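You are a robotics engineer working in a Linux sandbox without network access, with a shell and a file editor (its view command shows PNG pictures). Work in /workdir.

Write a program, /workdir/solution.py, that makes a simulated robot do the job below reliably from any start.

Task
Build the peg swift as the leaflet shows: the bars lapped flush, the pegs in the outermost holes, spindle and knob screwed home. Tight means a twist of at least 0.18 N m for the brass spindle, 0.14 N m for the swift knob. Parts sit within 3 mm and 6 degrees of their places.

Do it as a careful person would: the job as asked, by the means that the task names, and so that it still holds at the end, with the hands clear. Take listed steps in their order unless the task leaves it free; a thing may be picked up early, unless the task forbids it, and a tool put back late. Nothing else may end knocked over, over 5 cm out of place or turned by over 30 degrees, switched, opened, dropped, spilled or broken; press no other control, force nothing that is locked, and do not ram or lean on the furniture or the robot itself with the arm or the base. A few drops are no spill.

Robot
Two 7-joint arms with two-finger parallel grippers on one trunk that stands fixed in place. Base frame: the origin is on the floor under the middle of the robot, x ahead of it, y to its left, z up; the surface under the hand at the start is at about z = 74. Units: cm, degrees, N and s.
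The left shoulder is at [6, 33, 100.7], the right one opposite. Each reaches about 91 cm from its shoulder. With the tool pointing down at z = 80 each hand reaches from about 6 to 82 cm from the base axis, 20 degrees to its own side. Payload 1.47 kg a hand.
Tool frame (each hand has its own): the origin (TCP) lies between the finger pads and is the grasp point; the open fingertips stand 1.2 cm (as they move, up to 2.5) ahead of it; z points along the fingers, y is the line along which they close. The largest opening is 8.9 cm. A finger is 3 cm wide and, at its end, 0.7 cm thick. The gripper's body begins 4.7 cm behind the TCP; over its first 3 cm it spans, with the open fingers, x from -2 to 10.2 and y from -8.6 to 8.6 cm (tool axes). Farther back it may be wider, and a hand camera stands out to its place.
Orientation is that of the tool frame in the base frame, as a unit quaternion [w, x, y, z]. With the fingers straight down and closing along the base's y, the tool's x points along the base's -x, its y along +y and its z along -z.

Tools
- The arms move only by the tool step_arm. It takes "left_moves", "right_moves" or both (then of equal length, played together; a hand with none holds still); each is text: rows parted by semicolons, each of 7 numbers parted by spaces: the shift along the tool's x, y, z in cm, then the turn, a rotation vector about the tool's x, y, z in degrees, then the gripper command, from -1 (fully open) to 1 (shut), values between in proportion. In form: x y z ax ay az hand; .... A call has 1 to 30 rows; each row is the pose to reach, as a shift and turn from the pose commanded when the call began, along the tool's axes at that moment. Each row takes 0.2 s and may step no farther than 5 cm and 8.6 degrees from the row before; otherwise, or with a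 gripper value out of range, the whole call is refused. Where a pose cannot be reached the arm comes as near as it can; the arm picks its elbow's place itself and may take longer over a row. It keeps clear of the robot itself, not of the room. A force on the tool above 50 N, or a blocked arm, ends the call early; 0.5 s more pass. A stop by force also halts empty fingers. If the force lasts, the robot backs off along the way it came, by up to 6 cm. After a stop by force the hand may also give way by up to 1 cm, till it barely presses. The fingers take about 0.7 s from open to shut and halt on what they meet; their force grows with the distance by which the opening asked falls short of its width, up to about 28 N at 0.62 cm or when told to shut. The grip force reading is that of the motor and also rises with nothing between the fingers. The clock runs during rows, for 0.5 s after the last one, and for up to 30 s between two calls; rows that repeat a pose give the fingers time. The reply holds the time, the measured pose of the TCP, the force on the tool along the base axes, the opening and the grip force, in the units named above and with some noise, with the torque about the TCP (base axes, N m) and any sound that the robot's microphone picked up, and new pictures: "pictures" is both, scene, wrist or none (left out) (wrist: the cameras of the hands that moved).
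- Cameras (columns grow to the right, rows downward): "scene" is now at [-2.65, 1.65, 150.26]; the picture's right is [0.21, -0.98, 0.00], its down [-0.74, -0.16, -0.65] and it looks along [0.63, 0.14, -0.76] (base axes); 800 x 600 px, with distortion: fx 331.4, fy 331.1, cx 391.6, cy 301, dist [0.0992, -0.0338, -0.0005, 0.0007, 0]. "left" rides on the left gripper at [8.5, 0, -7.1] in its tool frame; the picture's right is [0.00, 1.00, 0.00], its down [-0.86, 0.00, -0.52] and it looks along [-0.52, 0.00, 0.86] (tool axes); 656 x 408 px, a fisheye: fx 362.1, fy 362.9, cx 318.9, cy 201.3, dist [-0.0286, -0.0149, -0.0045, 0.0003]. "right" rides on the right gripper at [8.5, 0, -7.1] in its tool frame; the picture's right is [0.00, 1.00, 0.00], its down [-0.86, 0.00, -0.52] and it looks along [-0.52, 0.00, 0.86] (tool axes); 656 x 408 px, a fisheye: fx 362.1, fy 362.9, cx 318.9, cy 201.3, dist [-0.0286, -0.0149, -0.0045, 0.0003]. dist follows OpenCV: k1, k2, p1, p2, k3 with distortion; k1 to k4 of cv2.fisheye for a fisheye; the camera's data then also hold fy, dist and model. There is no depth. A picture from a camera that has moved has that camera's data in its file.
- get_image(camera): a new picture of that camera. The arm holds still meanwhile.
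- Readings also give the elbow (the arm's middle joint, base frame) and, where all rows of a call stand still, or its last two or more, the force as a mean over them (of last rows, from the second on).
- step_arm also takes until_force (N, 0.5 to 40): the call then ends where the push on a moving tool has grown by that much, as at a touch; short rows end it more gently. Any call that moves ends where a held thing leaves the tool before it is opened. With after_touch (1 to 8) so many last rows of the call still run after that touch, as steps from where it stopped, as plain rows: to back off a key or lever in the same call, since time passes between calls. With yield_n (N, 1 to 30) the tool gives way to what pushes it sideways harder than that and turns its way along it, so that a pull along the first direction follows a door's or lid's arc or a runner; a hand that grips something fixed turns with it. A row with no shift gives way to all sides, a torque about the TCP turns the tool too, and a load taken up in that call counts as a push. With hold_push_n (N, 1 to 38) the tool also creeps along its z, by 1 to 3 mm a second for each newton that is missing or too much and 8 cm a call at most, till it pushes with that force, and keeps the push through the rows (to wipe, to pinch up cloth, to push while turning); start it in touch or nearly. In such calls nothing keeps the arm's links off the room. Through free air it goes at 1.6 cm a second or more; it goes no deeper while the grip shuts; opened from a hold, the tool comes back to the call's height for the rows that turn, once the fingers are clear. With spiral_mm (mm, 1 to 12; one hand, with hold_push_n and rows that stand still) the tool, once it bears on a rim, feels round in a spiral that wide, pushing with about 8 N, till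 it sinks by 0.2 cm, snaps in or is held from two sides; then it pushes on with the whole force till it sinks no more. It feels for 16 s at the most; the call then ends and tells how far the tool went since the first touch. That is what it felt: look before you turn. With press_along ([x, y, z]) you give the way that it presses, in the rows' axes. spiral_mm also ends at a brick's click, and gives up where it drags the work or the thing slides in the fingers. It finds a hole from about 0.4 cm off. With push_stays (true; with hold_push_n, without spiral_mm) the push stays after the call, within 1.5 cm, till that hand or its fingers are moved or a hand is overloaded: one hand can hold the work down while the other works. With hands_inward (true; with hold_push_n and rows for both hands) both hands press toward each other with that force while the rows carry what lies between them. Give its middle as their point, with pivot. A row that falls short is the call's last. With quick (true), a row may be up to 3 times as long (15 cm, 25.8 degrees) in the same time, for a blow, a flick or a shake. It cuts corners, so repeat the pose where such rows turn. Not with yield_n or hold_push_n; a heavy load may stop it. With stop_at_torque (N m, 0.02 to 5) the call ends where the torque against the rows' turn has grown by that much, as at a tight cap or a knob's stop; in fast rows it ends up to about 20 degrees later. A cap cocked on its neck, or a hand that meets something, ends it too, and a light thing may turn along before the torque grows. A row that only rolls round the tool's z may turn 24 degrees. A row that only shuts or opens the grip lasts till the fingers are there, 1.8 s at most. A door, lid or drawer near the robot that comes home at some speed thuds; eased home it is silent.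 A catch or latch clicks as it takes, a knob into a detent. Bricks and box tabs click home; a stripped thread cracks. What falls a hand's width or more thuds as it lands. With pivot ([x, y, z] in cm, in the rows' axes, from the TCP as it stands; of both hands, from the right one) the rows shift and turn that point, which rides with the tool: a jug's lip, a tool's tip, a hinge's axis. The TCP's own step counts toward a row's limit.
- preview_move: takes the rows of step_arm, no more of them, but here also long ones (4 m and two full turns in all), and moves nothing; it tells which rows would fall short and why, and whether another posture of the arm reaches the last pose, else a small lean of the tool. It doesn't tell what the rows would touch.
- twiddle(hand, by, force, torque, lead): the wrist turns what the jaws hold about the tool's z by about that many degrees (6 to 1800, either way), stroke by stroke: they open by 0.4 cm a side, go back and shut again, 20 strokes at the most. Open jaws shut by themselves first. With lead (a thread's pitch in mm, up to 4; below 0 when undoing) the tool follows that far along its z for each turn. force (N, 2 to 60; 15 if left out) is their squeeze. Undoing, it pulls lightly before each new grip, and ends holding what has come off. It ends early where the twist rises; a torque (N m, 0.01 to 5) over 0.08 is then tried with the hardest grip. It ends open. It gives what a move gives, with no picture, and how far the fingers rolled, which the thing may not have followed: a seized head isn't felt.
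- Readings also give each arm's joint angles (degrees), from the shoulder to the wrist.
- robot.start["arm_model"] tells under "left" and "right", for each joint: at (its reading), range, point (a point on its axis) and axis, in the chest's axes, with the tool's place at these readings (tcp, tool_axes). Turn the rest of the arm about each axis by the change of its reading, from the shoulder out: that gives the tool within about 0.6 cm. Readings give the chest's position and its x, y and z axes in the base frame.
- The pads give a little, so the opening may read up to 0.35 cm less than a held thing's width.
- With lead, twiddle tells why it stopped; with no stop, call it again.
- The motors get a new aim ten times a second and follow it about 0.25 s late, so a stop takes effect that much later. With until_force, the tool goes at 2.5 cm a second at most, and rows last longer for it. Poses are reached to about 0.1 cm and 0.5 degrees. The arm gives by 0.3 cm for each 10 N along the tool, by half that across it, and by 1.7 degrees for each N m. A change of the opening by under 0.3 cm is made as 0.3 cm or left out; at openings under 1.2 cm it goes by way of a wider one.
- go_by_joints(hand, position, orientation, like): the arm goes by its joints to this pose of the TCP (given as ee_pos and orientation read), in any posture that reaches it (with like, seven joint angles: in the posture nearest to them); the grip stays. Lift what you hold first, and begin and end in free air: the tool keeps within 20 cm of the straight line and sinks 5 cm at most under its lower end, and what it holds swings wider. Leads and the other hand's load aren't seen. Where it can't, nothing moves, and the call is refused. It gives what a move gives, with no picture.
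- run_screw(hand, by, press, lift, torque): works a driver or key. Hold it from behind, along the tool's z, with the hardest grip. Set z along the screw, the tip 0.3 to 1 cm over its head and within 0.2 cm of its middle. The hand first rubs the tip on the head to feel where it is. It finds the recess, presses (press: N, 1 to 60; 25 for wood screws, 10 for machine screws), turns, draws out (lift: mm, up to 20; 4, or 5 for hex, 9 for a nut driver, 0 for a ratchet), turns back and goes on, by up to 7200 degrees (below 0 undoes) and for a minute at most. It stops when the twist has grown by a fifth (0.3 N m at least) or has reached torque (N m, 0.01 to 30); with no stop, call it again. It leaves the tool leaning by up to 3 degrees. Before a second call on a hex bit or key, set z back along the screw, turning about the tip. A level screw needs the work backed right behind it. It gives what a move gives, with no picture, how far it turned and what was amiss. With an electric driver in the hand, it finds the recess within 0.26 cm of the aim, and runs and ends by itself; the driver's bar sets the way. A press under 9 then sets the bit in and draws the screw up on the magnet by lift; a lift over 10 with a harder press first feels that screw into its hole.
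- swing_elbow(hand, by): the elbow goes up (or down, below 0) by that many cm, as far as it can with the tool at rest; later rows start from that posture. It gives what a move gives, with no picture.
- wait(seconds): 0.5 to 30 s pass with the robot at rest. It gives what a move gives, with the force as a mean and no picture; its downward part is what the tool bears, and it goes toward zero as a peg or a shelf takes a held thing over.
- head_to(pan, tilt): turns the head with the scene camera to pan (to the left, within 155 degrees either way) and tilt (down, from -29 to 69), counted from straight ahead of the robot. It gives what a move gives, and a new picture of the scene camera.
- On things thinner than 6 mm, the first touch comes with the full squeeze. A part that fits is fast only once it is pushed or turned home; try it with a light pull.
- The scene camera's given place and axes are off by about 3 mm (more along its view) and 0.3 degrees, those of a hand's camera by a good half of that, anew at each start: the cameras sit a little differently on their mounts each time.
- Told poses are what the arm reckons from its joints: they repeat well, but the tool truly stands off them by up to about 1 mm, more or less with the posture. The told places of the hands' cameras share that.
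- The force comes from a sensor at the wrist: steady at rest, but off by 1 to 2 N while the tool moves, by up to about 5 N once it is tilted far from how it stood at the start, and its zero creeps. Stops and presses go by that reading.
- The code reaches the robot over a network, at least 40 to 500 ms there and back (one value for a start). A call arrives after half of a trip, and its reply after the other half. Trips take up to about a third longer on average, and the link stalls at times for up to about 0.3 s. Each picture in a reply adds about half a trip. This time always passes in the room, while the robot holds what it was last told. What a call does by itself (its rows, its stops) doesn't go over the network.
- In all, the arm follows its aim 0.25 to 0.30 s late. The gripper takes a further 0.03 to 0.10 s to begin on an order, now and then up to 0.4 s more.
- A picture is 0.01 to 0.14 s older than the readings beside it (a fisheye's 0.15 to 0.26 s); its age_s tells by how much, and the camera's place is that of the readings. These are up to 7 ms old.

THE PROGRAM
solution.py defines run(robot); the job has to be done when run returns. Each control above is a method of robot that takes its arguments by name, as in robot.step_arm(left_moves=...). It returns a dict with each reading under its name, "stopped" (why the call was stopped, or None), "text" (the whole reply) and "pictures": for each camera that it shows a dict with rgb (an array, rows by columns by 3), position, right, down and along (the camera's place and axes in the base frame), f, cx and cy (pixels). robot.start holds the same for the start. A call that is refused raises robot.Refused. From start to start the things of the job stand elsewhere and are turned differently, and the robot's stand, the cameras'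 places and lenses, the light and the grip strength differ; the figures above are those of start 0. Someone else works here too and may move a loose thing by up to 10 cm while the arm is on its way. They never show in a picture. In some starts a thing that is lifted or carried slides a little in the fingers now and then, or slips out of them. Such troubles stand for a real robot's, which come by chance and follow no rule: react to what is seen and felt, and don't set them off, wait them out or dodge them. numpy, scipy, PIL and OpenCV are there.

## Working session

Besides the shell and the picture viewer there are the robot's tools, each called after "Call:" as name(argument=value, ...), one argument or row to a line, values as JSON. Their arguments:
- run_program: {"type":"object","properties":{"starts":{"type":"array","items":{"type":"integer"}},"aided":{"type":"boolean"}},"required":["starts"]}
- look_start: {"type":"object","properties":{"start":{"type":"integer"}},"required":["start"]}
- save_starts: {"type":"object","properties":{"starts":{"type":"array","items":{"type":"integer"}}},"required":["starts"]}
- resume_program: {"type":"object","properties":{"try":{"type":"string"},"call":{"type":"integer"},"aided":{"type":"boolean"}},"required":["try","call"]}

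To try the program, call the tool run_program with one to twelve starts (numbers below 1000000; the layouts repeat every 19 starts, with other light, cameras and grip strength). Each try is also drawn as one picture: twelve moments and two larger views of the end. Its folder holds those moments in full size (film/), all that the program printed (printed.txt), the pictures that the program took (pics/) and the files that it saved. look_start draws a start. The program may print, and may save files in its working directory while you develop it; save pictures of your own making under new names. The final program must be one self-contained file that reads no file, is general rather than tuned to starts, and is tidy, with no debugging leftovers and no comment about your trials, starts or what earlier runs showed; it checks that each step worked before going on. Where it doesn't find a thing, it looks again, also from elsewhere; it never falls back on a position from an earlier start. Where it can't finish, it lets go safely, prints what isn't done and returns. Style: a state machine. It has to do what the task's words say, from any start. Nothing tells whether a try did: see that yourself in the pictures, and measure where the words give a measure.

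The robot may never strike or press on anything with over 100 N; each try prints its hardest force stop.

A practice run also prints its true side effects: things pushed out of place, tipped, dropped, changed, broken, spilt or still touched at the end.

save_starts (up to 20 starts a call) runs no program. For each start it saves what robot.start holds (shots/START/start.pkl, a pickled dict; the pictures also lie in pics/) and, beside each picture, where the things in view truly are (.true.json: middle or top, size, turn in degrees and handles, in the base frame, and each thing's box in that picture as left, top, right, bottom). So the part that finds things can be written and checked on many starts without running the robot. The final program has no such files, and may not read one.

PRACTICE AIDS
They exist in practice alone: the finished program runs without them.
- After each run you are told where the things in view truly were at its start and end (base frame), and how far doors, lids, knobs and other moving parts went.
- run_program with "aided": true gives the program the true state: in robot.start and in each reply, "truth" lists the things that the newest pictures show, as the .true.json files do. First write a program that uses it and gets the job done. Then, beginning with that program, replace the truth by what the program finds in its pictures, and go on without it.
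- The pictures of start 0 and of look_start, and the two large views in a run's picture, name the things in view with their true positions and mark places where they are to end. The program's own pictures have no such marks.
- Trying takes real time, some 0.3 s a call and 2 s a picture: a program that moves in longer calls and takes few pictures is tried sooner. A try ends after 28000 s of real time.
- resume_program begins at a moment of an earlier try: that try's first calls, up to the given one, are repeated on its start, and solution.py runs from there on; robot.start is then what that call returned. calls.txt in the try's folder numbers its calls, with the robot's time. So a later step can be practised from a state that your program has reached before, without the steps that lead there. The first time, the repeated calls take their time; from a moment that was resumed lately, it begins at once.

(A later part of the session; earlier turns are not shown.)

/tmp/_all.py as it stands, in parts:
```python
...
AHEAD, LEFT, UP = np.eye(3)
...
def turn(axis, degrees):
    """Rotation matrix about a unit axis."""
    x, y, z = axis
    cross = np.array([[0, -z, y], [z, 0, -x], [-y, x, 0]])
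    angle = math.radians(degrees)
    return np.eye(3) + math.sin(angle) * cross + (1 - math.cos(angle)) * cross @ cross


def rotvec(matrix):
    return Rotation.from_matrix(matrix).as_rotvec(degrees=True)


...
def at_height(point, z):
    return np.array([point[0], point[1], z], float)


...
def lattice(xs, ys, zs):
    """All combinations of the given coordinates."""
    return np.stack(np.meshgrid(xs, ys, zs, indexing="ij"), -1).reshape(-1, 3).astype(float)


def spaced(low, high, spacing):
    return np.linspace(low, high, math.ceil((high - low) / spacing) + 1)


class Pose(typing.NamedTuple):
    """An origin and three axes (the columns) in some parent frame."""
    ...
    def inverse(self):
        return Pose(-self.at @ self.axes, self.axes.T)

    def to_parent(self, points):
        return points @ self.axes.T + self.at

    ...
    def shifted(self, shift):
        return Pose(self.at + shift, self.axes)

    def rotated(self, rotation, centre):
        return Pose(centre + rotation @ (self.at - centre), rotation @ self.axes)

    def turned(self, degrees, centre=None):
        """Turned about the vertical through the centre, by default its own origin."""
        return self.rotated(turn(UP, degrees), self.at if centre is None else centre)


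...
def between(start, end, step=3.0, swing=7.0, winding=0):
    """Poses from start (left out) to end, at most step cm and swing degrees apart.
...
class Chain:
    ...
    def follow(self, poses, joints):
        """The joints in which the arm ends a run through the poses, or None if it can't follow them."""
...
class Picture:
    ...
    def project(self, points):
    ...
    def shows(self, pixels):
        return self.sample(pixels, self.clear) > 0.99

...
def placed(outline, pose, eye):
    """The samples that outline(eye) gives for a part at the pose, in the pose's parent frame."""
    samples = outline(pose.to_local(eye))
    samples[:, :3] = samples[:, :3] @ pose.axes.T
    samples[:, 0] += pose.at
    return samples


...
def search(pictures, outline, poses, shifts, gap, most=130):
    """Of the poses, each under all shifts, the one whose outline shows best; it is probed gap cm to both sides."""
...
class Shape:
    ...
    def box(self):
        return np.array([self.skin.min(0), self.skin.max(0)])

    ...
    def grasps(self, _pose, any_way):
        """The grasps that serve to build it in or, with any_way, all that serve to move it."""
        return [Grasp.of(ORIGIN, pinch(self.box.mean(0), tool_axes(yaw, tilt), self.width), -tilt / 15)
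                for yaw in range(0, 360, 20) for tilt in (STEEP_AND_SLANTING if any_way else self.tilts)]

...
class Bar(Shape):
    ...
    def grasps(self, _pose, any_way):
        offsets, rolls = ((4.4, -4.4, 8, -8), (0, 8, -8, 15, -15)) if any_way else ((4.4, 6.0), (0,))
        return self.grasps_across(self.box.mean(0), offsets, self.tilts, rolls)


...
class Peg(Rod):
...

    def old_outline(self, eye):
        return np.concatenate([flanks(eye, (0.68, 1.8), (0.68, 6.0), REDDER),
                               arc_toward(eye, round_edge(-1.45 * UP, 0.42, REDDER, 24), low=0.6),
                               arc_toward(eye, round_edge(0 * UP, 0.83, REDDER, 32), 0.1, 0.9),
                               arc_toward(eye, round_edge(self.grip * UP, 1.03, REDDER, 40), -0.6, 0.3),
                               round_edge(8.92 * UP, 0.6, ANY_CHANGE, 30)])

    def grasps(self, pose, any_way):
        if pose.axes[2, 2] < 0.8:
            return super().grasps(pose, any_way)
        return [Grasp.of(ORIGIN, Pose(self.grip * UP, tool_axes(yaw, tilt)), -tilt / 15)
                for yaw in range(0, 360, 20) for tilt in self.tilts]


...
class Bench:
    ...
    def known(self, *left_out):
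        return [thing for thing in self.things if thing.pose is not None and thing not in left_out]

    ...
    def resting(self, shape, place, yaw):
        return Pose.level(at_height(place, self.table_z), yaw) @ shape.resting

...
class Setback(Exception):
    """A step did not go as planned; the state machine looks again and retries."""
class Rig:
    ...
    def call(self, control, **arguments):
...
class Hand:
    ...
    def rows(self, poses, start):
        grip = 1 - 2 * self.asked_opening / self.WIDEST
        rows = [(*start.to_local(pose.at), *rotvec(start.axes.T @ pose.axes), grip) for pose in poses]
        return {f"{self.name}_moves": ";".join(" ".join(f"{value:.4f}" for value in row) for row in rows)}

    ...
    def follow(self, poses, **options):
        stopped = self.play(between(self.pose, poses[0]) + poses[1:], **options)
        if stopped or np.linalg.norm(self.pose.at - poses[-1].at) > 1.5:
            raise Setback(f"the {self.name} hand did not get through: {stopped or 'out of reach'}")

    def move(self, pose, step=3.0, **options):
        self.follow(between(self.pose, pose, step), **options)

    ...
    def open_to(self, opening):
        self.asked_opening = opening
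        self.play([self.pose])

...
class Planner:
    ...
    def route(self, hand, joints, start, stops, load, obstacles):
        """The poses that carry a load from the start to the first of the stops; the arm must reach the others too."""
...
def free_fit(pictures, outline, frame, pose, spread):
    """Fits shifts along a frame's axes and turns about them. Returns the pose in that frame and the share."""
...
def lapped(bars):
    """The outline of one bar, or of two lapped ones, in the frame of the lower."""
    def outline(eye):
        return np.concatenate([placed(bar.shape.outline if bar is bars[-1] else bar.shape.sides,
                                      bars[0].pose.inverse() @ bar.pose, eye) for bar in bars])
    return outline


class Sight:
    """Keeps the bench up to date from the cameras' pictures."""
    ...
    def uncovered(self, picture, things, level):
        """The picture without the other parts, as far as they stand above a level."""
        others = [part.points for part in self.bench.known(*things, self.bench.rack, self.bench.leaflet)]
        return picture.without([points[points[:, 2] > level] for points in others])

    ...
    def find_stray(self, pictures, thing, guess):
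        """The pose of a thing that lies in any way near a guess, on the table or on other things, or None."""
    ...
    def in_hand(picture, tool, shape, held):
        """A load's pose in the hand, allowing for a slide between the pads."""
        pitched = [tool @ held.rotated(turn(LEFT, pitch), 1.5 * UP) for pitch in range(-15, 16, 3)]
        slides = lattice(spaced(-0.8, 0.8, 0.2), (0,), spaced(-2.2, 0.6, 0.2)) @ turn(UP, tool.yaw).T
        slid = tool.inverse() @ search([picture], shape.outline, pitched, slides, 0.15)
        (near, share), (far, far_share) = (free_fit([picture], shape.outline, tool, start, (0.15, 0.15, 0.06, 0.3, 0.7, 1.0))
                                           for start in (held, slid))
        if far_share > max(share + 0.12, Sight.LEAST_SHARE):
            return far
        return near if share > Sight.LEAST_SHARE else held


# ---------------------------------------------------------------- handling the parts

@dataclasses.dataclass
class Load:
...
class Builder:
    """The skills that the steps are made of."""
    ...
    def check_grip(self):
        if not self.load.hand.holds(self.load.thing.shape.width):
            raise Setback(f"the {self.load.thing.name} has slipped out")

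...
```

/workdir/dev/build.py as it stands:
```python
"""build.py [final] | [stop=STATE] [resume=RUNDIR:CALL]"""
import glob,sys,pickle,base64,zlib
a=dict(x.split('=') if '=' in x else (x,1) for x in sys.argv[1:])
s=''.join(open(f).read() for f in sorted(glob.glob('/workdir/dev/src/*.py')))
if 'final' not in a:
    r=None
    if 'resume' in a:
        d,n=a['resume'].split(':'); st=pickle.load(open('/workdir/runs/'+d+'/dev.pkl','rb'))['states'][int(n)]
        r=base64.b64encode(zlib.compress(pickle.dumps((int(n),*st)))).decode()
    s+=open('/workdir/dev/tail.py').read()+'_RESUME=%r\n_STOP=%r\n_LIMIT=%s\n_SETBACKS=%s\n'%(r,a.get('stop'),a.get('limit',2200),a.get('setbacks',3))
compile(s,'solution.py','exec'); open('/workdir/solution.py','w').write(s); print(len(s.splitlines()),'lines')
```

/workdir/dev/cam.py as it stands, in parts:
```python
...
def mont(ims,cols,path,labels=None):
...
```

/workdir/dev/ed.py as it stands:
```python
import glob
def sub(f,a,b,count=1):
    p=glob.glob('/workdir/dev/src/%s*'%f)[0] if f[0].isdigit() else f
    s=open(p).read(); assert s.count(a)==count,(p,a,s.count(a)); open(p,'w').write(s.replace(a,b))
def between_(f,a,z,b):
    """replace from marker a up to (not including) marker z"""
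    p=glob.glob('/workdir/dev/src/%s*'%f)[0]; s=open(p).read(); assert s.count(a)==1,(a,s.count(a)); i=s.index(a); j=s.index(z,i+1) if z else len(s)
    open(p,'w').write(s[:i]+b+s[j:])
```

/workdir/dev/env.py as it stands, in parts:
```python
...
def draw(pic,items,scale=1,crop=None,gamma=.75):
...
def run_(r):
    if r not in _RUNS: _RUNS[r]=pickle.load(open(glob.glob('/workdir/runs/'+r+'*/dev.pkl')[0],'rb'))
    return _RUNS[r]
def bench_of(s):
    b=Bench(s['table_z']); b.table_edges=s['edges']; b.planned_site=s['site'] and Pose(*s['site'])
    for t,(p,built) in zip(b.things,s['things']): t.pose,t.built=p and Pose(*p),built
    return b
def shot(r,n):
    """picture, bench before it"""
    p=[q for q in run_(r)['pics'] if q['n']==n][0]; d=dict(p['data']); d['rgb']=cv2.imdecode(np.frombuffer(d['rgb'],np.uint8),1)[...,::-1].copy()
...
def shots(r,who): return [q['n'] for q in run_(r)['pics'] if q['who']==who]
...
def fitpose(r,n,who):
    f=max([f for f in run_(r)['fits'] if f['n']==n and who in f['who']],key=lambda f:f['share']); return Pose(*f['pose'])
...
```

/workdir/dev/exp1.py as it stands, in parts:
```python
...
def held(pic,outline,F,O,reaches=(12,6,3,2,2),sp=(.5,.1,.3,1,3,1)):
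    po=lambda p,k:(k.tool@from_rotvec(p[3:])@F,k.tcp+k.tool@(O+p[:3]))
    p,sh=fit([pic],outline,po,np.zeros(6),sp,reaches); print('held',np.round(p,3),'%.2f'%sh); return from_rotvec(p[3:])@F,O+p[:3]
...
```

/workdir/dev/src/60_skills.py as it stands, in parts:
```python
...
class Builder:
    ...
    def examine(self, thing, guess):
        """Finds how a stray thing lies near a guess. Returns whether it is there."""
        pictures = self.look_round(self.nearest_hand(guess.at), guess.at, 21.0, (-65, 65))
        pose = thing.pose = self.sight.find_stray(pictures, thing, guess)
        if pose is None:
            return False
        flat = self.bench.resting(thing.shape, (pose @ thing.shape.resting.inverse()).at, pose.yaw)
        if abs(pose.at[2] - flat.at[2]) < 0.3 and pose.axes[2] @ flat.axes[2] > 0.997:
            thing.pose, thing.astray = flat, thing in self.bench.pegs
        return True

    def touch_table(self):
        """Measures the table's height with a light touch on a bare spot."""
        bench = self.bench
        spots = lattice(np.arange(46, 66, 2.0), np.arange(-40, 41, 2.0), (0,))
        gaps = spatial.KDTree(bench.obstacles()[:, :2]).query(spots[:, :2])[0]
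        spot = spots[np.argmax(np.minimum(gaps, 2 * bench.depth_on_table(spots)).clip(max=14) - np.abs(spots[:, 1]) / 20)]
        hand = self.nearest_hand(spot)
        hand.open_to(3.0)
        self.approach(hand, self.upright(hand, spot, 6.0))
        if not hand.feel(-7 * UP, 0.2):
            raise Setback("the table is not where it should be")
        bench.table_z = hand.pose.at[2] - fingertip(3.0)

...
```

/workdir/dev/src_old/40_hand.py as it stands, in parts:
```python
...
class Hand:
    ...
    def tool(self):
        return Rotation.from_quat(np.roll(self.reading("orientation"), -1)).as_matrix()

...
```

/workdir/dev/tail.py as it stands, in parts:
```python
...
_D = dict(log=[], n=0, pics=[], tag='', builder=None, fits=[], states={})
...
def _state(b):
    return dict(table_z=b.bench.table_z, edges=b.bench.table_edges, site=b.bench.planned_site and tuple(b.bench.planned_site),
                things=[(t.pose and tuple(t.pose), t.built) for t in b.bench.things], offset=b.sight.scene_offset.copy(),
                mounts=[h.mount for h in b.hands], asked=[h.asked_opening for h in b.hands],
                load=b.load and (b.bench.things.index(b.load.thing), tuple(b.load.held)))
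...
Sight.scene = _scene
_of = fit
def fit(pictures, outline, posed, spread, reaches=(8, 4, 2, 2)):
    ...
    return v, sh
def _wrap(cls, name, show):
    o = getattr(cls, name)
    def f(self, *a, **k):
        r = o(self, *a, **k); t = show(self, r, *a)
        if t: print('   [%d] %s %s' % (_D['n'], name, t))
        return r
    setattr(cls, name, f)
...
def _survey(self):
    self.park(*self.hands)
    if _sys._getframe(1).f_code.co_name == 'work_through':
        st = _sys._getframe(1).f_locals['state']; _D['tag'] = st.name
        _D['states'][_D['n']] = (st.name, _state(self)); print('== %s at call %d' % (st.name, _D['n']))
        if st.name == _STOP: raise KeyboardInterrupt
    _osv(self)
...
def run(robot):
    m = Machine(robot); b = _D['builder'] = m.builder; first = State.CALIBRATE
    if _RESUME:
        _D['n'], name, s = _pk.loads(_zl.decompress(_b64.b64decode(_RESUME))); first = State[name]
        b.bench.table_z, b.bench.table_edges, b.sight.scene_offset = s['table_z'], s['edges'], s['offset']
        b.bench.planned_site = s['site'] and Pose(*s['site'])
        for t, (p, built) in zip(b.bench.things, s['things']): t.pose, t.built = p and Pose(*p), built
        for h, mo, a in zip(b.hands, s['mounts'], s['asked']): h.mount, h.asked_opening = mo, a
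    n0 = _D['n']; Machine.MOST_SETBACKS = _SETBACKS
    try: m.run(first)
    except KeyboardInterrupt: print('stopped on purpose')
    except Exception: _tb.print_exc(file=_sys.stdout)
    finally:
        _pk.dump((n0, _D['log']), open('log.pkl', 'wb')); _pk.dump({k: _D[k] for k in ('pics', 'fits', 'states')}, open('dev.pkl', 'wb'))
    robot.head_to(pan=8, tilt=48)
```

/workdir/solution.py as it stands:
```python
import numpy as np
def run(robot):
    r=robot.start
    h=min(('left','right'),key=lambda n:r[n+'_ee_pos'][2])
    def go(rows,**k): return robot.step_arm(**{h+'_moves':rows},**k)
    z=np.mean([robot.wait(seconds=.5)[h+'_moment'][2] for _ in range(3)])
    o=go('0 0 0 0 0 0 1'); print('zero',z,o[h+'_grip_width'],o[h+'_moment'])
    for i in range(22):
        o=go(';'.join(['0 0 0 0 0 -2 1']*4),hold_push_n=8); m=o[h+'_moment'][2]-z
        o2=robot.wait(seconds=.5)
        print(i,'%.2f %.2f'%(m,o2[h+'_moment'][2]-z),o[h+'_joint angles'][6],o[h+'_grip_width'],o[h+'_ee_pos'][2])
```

View /tmp/a.png

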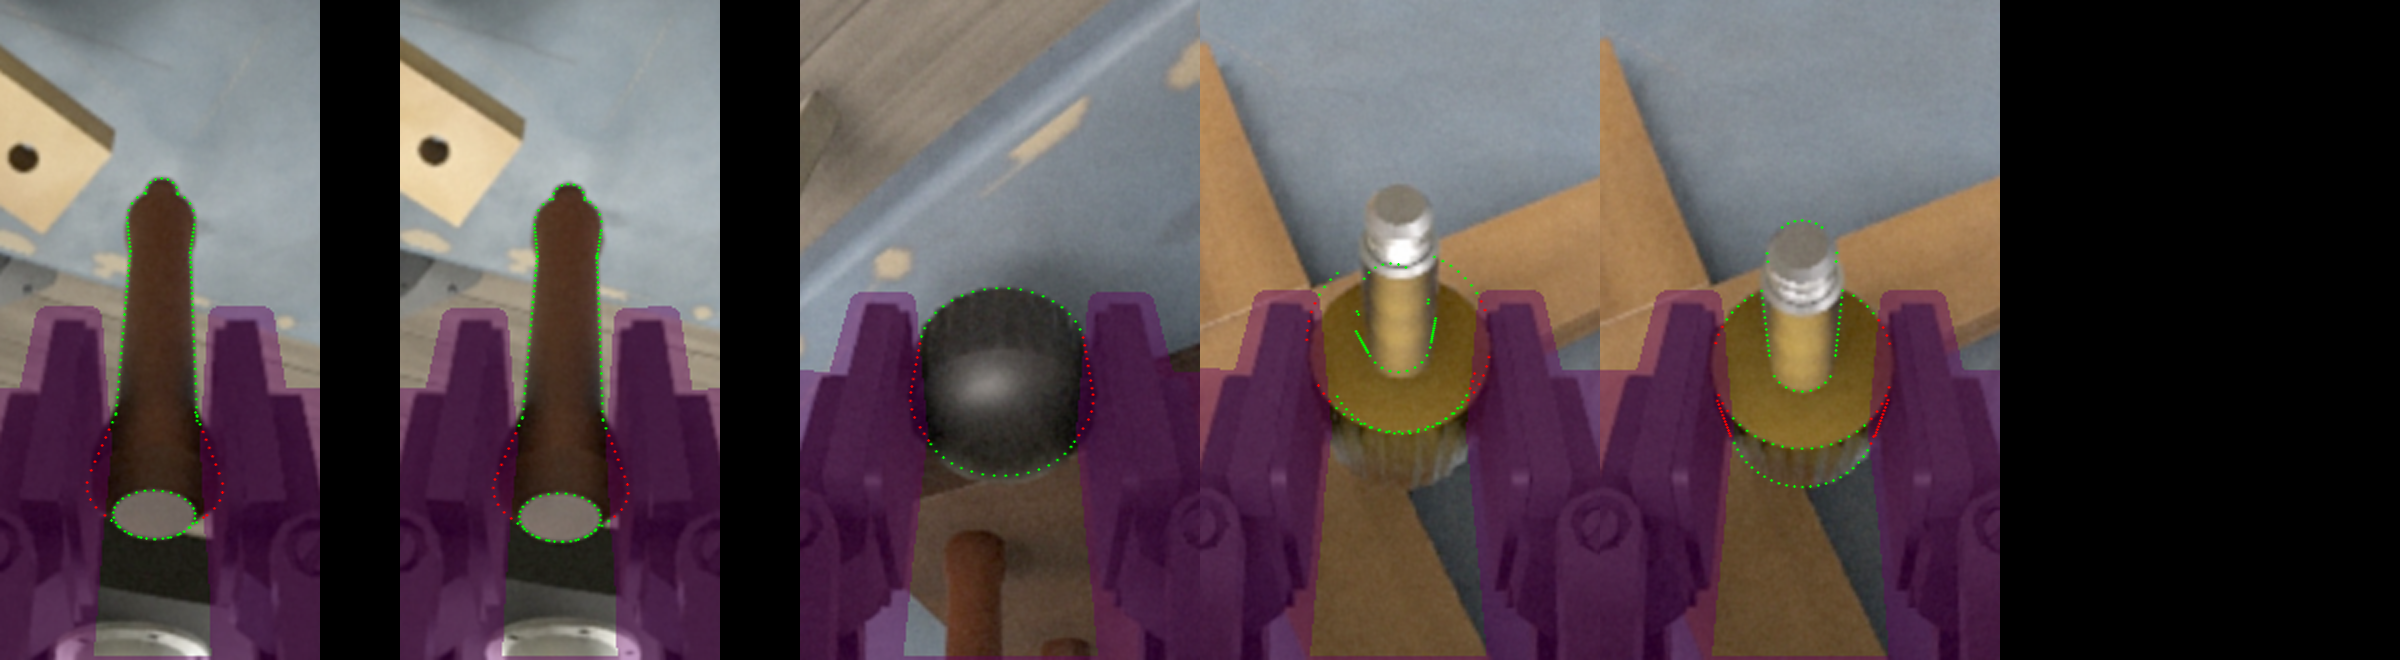

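```bash
cd /workdir && cat > /tmp/t.py <<'E'
exec(open('/workdir/dev/env.py').read())
p,b=shot('029_start4',215); sh=p.thing.shape; tool=p.tool; held=p.held; ims=[]
print(held.at, held.axes[:,2], tool.axes[:,2], tool.yaw)
slides = lattice(spaced(-1.2, 1.2, 0.1), (0,), spaced(-2.2, 1, 0.2)) @ turn(UP, tool.yaw).T
R=[]
for pitch in range(-30,31,5):
    s=tool.inverse()@search([p],sh.outline,[tool@held.rotated(turn(LEFT,pitch),1.5*UP)],slides,.1)
    q,share=free_fit([p],sh.outline,tool,s,(0.15, 0.15, 0.06, 0.3, 0.7, 1.0))
    print(pitch,s.at-held.at,q.at-held.at,rotvec(q.axes@held.axes.T),round(share,2)); R.append((share,pitch,q))
R.sort(key=lambda r:-r[0])
mont([draw(p,[(sh.outline,tool@q)],2,(150,200)) for _,_,q in R[:4]],4,'/tmp/a.png',[r[1] for r in R[:4]])
E
python /tmp/t.py; awk '/== SPINDLE/,/== TIGHTEN_SPINDLE/' runs/029_start4/printed.txt | cut -c1-150 | tail -22
```

```text
[-0.15  0.    1.84] [ 0.9   0.   -0.44] [ 0.84  0.31 -0.44] -159.81613482331963
-30 [-1.72  0.01  0.76] [-1.68  0.02  0.69] [  0.08 -30.02   0.31] 0.4
-25 [-0.9   0.    1.51] [-0.85  0.01  1.43] [ -0.09 -24.56  -0.42] 0.51
-20 [-0.43  0.    1.09] [-0.68  0.01  1.24] [ -0.07 -21.23  -0.36] 0.46
-15 [-1.3  0.   1.1] [-1.2   0.29  0.96] [ -0.55 -16.1   -3.42] 0.34
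-10 [-1.72  0.01  1.57] [-1.65  0.01  1.75] [ 0.18 -6.64  1.84] 0.5
-5 [-0.35  0.    0.7 ] [-0.08  0.04  0.43] [-0.01 -2.48 -0.1 ] 0.78
0 [-1.49  0.01  1.96] [-1.65  0.1   1.97] [-0.07 -1.57 -1.24] 0.35
5 [-1.24  0.01  1.97] [-1.44  0.12  2.1 ] [-0.02  6.32 -0.7 ] 0.44
10 [-0.4   0.    1.36] [-0.31  0.07  1.54] [ 0.01 16.09 -3.97] 0.44
15 [-0.64  0.    1.72] [-0.49  0.04  1.6 ] [ 0.04 15.4  -0.81] 0.55
20 [-0.29  0.    1.46] [-0.21  0.02  1.42] [ 0.05 18.02 -0.67] 0.54
25 [0.15 0.   1.37] [0.08 0.03 1.36] [-0.05 25.04  0.44] 0.51
30 [0.45 0.   1.01] [0.35 0.07 0.98] [ 0.07 31.51 -0.69] 0.44
   [209] feel right False tcp [ 55.22 -42.77  77.11]
   [211] take spindle right at [ 55.93 -42.06  75.52] yaw 45 open 2.89 held [-0.15  0.    1.84] goal [58.07  3.49 78.06]
   [215] fit in_hand/check_load share 0.46 [ 0.08  0.01  0.05 -0.01  3.26 -0.32] -> [56.5  -0.79 82.64] 20.3
   [215] fit locate_bars/locate_feet share 0.98 [ 0.    0.09 -0.01 -0.03] -> [58.07  3.58 73.98] 44.8
   [215] fit locate_bars/locate_feet share 0.98 [ 0.    0.09 -0.01 -0.03] -> [58.07  3.58 73.98] 44.8
   [222] feel right True tcp [56.57  2.96 79.4 ] load z 4.45
   [223] wiggle 0.15 short 0.45 F [ 0.9  0.1 -0.3]
   [225] feel right True tcp [56.49  3.01 79.4 ] load z 4.45
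   [226] wiggle 0.22 short 0.46 F [-1.1  1.   0.1]
   [228] feel right True tcp [56.36  3.06 79.41] load z 4.46
   [229] wiggle 0.32 short 0.45 F [ 0.1 -0.9  1.7]
   [231] feel right True tcp [56.51  3.02 79.41] load z 4.45
   [234] fit in_hand/check_load share 0.76 [-0.21  0.02  0.26  0.02  0.09  0.38] -> [56.7  -0.79 82.17] 20.1
   [234] fit locate_bars/locate_feet share 0.97 [ 0.04 -0.01 -0.01 -0.25] -> [58.11  3.57 73.96] 44.6
   [234] fit locate_bars/locate_feet share 0.97 [ 0.04 -0.01 -0.01 -0.25] -> [58.11  3.57 73.96] 44.6
   [242] feel right True tcp [56.45  2.99 79.39] load z 4.12
   [245] fit locate_bars/locate_feet share 0.96 [ 0.07  0.03 -0.02 -0.04] -> [58.17  3.59 73.94] 44.5
   [245] fit locate_bars/locate_feet share 0.95 [-0.23  0.03 -0.02 -0.04] -> [58.17  3.59 73.94] 44.5
   [245] fit is_seated/f share 0.82 [ 0.02 -0.01 -0.08  0.  ] -> [58.19  3.59 78.06] 20.0
   [245] is_seated spindle True rise 0.02
Done: standing the spindle in the feet.
== TIGHTEN_SPINDLE at call 248
```

View /tmp/a.png

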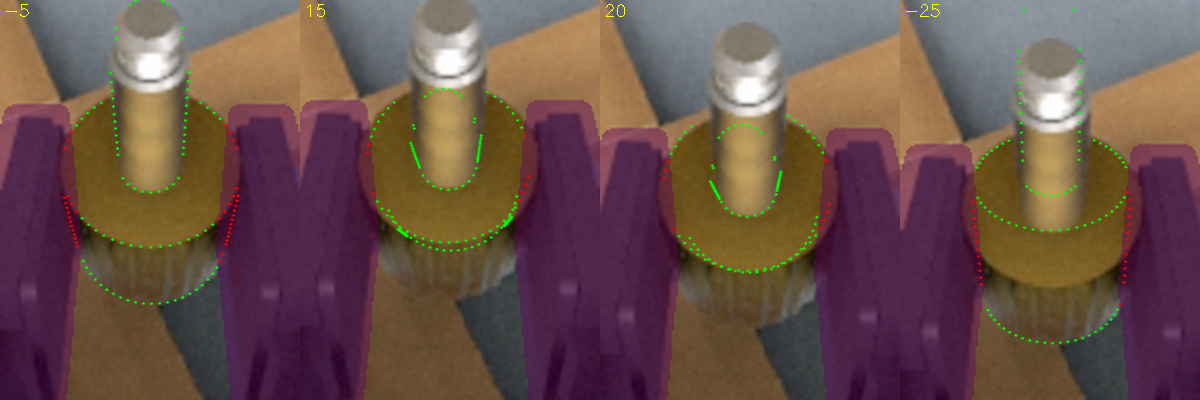

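```bash
cd /workdir && cat > /tmp/e.py <<'E'
exec(open('/workdir/dev/ed.py').read())
between_('60','''        pitched = [tool @''','''

# ---------------------------------------------------------------- handling''','''        def refit(start, handicap):
            pose, share = free_fit([picture], shape.outline, tool, start, (0.15, 0.15, 0.06, 0.3, 0.7, 1.0))
            return pose, share - handicap * (1 + np.linalg.norm(pose.at - held.at))

        found = [(held, Sight.LEAST_SHARE), refit(held, 0.0)]
        if found[-1][1] < 0.8:
            slides = lattice((-0.5, 0, 0.5), (0,), (0, 0.4, 0.8, 1.4))
            found += [refit(held.rotated(turn(LEFT, pitch), 1.5 * UP).shifted(slide), 0.08)
                      for slide in slides for pitch in (-7, 0, 7)]
        return max(found, key=lambda entry: entry[1])[0]
''')
between_('30','''    def old_outline(''','''    def grasps(self, pose, any_way):
        if pose.axes''','')
t='/workdir/dev/tail.py'
sub(t,"things=[(t.pose and tuple(t.pose), t.built) for t in b.bench.things],","things=[(t.pose and tuple(t.pose), t.built) for t in b.bench.things], more=[(t.last_pose and tuple(t.last_pose), t.astray) for t in b.bench.things], rack_yaw=b.bench.rack_yaw,")
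sub(t,"        for h, mo, a in zip(","        for t, (p, a) in zip(b.bench.things, s.get('more', ())): t.last_pose, t.astray = p and Pose(*p), a\n        b.bench.rack_yaw = s.get('rack_yaw', b.bench.rack.pose and b.bench.rack.pose.yaw)\n        for h, mo, a in zip(")
s=open(t).read(); i=s.index('_of = fit'); j=s.index('def _wrap')
s=s[:i]+'''def _note(pics, outline, pose, who, extra=''):
    sh = fit(pics, outline, lambda v: pose.shifted(v), (1e-3,) * 3, (2,))[1]
    for pic in pics:
        uv = pic.project(placed(outline, pose, pic.camera.at)[:, 0])
        _D['fits'].append(dict(n=pic.number, who=who, uv=uv.astype(np.float32), ok=pic.shows(uv), share=sh, pose=tuple(pose)))
    print('   [%d] fit %s share %.2f' % (pic.number, who, sh), '->', pose.at, '%.1f' % pose.yaw, extra)
_olf = level_fit
def level_fit(pictures, outline, pose, *a):
    r = _olf(pictures, outline, pose, *a); f = _sys._getframe(1)
    while f.f_code.co_name == 'find_near': f = f.f_back
    if f.f_code.co_name != 'locate_bars': _note(pictures, outline, r[0], f.f_code.co_name)
    return r
_olb = Sight.locate_bars
def _lb(self, picture, bars):
    r = _olb(self, picture, bars); _note([self.uncovered(picture, bars, bars[0].pose.at[2] + bars[0].shape.top + .3)], lapped(bars), r, 'bars'); return r
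Sight.locate_bars = _lb
_oih = Sight.in_hand
def _ih(picture, tool, shape, held):
    r = _oih(picture, tool, shape, held); _note([picture], shape.outline, tool @ r, 'in_hand', 'moved %s %s' % (r.at - held.at, rotvec(r.axes @ held.axes.T))); return r
Sight.in_hand = staticmethod(_ih)
_off = free_fit
def free_fit(pictures, outline, frame, *a):
    r = _off(pictures, outline, frame, *a)
    if _sys._getframe(1).f_code.co_name != 'refit': _note(pictures, outline, frame @ r[0], 'STRAY', 'up %s' % (frame @ r[0]).axes[2])
    return r
_ocarry = Builder.carry
def _carry(self):
    load = self.load; rng = _D['rng']; key = load.thing.name.split()[-1]
    if _D['drops'] < _DROPS and _D.setdefault('dropped', []).count(load.thing.name) < 1 and rng.random() < _ODDS.get(key, 0):
        _D['drops'] += 1; _D['dropped'].append(load.thing.name); k = min(len(load.route), rng.integers(3, len(load.route) + 4))
        load.hand.move(load.hand.pose.shifted(2.5 * UP), step=0.6); poses = load.route[2:k]
        if poses[:-3]: load.hand.follow(poses[:-3])
        poses = between(load.hand.pose, poses[-3:][0]) + poses[-3:][1:] + poses[-1:] * 3
        name = load.hand.name + '_moves'; rows = load.hand.rows(poses, load.hand.pose)[name].split(';')
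        rows[-4:] = [r.rsplit(' ', 1)[0] + ' %.3f' % (1 - 2 * (load.hand.opening + .35) / 8.9) for r in rows[-4:]]
        self.rig.call('step_arm', **{name: ';'.join(rows)}); load.hand.open_to(0)
        print('   [%d] DROPPED %s at %s row %d of %d' % (_D['n'], load.thing.name, load.pose.at, k, len(load.route)))
        self.check_grip(); raise Setback('not dropped')
    _ocarry(self)
Builder.carry = _carry
'''+s[j:]
s=s.replace("== 'work_through'","== 'advance'")
s=s.replace("    n0 = _D['n'];","    _D['drops'] = 0; _D['rng'] = np.random.default_rng(int(abs(robot.start['left_ee_pos'][0] * 100 + robot.start['right_ee_pos'][2] * 1e4)) + _SEED)\n    n0 = _D['n'];")
open(t,'w').write(s)
sub('/workdir/dev/build.py',"compile(s,","if 'final' not in a: s+='_DROPS=%s\\n_ODDS=dict(%s)\\n_SEED=%s\\n'%(a.get('drops',0),a.get('odds','').replace(':','='),a.get('seed',0))\ncompile(s,")
sub('/workdir/dev/env.py',"t.pose,t.built=p and Pose(*p),built\n","t.pose,t.built=p and Pose(*p),built\n    for t,(p,a) in zip(b.things,s.get('more',())): t.last_pose,t.astray=p and Pose(*p),a\n    b.rack_yaw=s.get('rack_yaw')\n")
E
python /tmp/e.py; cat > /tmp/t.py <<'E'
exec(open('/workdir/dev/env.py').read())
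for r in ['029_start2','029_start4','029_start5','029_start6','029_start7']:
    for n in shots(r,'check_load'):
        t0=time.time(); p,b=shot(r,n); sh=p.thing.shape; old=p.tool.inverse()@fitpose(r,n,'in_hand'); new=Sight.in_hand(p,p.tool,sh,p.held)
        tip=sh.box[0,2]*UP; d=new.to_parent(tip)-old.to_parent(tip)
        if np.abs(d).max()>.04: print(r,n,p.thing.name,d,rotvec(new.axes@old.axes.T),round(time.time()-t0,1))
# stray search on known pictures: a lying spindle and a racked peg
for r,kind in (('029_start4','spindle'),('029_start4','peg'),('029_start4','knob'),('029_start4','foot')):
  for n in shots(r,'take'):
    p,b=shot(r,n); po=[Pose(*f['pose']) for f in run_(r)['fits'] if f['n']==n][0]; t=min(b.known(),key=lambda t:np.linalg.norm(t.pose.at-po.at))
    if kind in t.name:
        t0=time.time(); q=Sight(None,b,[]).find_stray([p],t,po.shifted(np.array([4,-3,0.])).turned(4)); print(t.name,po.at,round(po.yaw),q and (q.at,round(q.yaw),q.axes[2]),round(time.time()-t0)); break
E
python /tmp/t.py; python dev/build.py limit=3300 setbacks=4 drops=4 odds=foot:.3,arm:.25,spindle:.3,washer:.3,knob:.4,peg:.35
```

```text
029_start4 85 knob [-0.18  0.01  0.26] [ 0.01 -0.22 -0.  ] 0.7
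029_start4 215 spindle [-0.37  0.02  0.1 ] [-0.02 -5.59  0.2 ] 1.1
029_start4 234 spindle [-0.05 -0.01  0.02] [ 0.01 -0.25  0.12] 1.1
029_start4 434 knob [ 0.06 -0.02  0.15] [0.01 7.12 0.06] 0.6
spindle [ 74.94 -26.22  75.38] -135 (array([ 74.97, -26.21,  75.41]), -135, array([-1.  ,  0.  , -0.01])) 5
first peg [ 55.46 -22.    76.35] 0 (array([ 55.41, -21.99,  76.36]), 0, array([-0.01,  0.  ,  1.  ])) 5
knob [58.01 -5.77 74.06] 0 None 0
upper foot [77.65 42.93 74.02] -265 (array([77.66, 42.85, 73.9 ]), -265, array([-0., -0.,  1.])) 6
2223 lines
```

```bash
cd /workdir && cat > /tmp/t.py <<'E'
exec(open('/workdir/dev/env.py').read())
p,b=shot('029_start4',434); sh=p.thing.shape; tool=p.tool; held=p.held; ims=[]
for pitch in (-7,0,7,14):
    R=[free_fit([p],sh.outline,tool,held.rotated(turn(LEFT,pitch),1.5*UP).shifted(s),(0.15, 0.15, 0.06, 0.3, 0.7, 1.0)) for s in lattice((-0.5, 0, 0.5), (0,), (0, 0.4, 0.8, 1.4))]
    q,share=max(R,key=lambda r:r[1]); print(pitch,q.at-held.at,rotvec(q.axes@held.axes.T),round(share,2))
    if pitch in(0,7): ims.append(draw(p,[(sh.outline,tool@q)],3,(130,130)))
for r in ['029_start2','029_start4','029_start5','029_start6','029_start7']:
  for n in shots(r,'take'):
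    p,b=shot(r,n); po=[Pose(*f['pose']) for f in run_(r)['fits'] if f['n']==n][0]; t=min(b.known(),key=lambda t:np.linalg.norm(t.pose.at-po.at))
    if t.name in('knob','washer'):
        steps=spaced(-9,9,.45); g=po.at+(4,-3,0)
        s=search([p],t.shape.outline,[Pose(at_height(g,b.table_z+l)) for l in spaced(0,9,1.2)],lattice(steps,steps,(0,)),.3,60)
        print(r,n,t.name,s.at-po.at)
        if np.linalg.norm(s.at-po.at)>1.5: ims.append(draw(p,[(t.shape.outline,s)],1,(390,390)))
mont(ims[:5],5,'/tmp/a.png')
E
python /tmp/t.py
```

```text
-7 [-0.36  0.03  0.12] [-0.01 -6.84 -0.05] 0.84
0 [-0.32  0.03  0.26] [-0.   -0.32 -0.03] 0.81
7 [-0.17  0.03  0.27] [-0.01  5.58 -0.12] 0.84
14 [-0.08  0.03  0.33] [ 0.01 12.18  0.22] 0.71
029_start2 74 knob [0.4  0.15 1.13]
029_start2 256 washer [-0.05  0.15 -0.  ]
029_start2 286 washer [-0.05  0.15 -0.01]
029_start2 378 knob [ 0.4  -0.3   1.13]
029_start4 71 knob [0.85 0.15 1.13]
029_start4 314 washer [-0.05  0.15 -0.  ]
029_start4 424 knob [-0.05  0.15  1.13]
029_start4 451 knob [ 0.85 -0.3   1.13]
029_start5 249 washer [-0.05  0.15 -0.01]
029_start5 353 knob [-0.05 -0.75  1.12]
029_start6 150 knob [-0.05  0.15  2.25]
029_start6 321 washer [-0.05  0.15 -0.01]
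029_start6 404 knob [ 0.4  -0.3   1.13]
029_start7 282 washer [-0.05  0.15 -0.01]
029_start7 375 knob [0.85 0.15 1.13]
```

View /tmp/a.png

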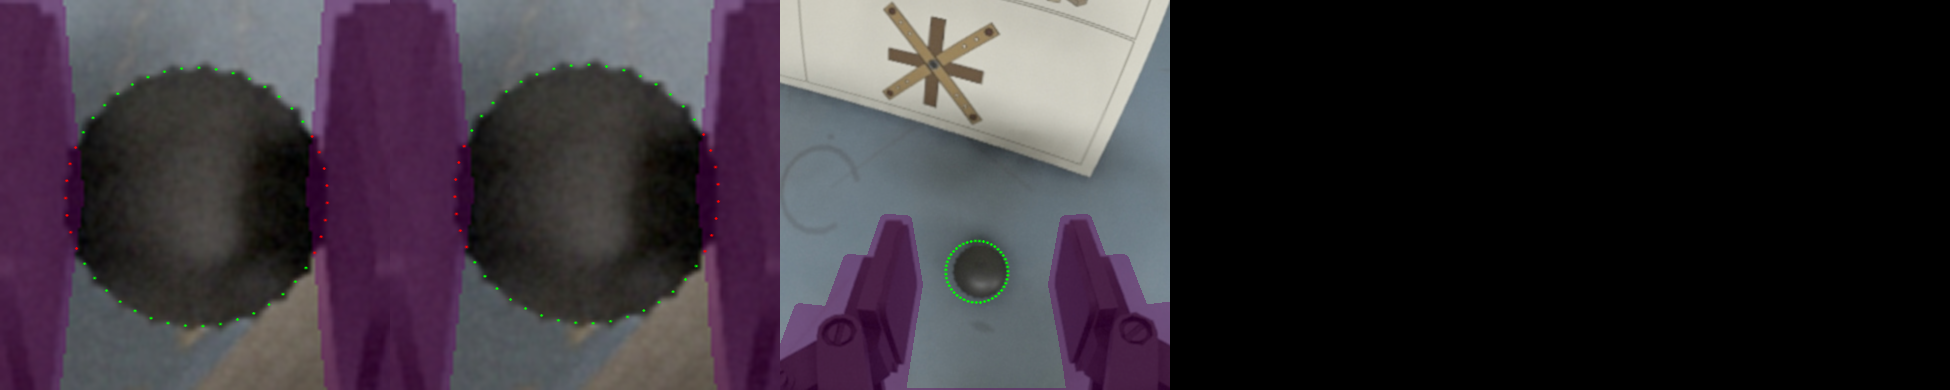

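```bash
cd /workdir && cat > /tmp/e.py <<'E'
exec(open('/workdir/dev/ed.py').read())
sub('60','''            return pose, share - handicap * (1 + np.linalg.norm(pose.at - held.at))
''','''            return pose, share - handicap
''')
sub('60','''.shifted(slide), 0.08)
''','''.shifted(slide),
                            0.08 * (1 + np.linalg.norm(slide) + abs(pitch) / 7))
''')
between_('60','''        flat = self.bench.resting(''','''    def touch_table''','''        origin = (pose @ thing.shape.resting.inverse()).at
        for floor in (origin[2], self.bench.table_z):
            level = Pose.level(at_height(origin, floor), pose.yaw) @ thing.shape.resting
            if np.abs(level.to_parent(thing.shape.skin) - thing.points).max() < 0.5:
                thing.pose, thing.astray = level, floor != self.bench.table_z or thing in self.bench.pegs
        return True

''')
E
python /tmp/e.py; python dev/build.py limit=3300 setbacks=4 drops=4 odds=foot:.3,arm:.25,spindle:.3,washer:.3,knob:.4,peg:.35
```

```text
2226 lines
```

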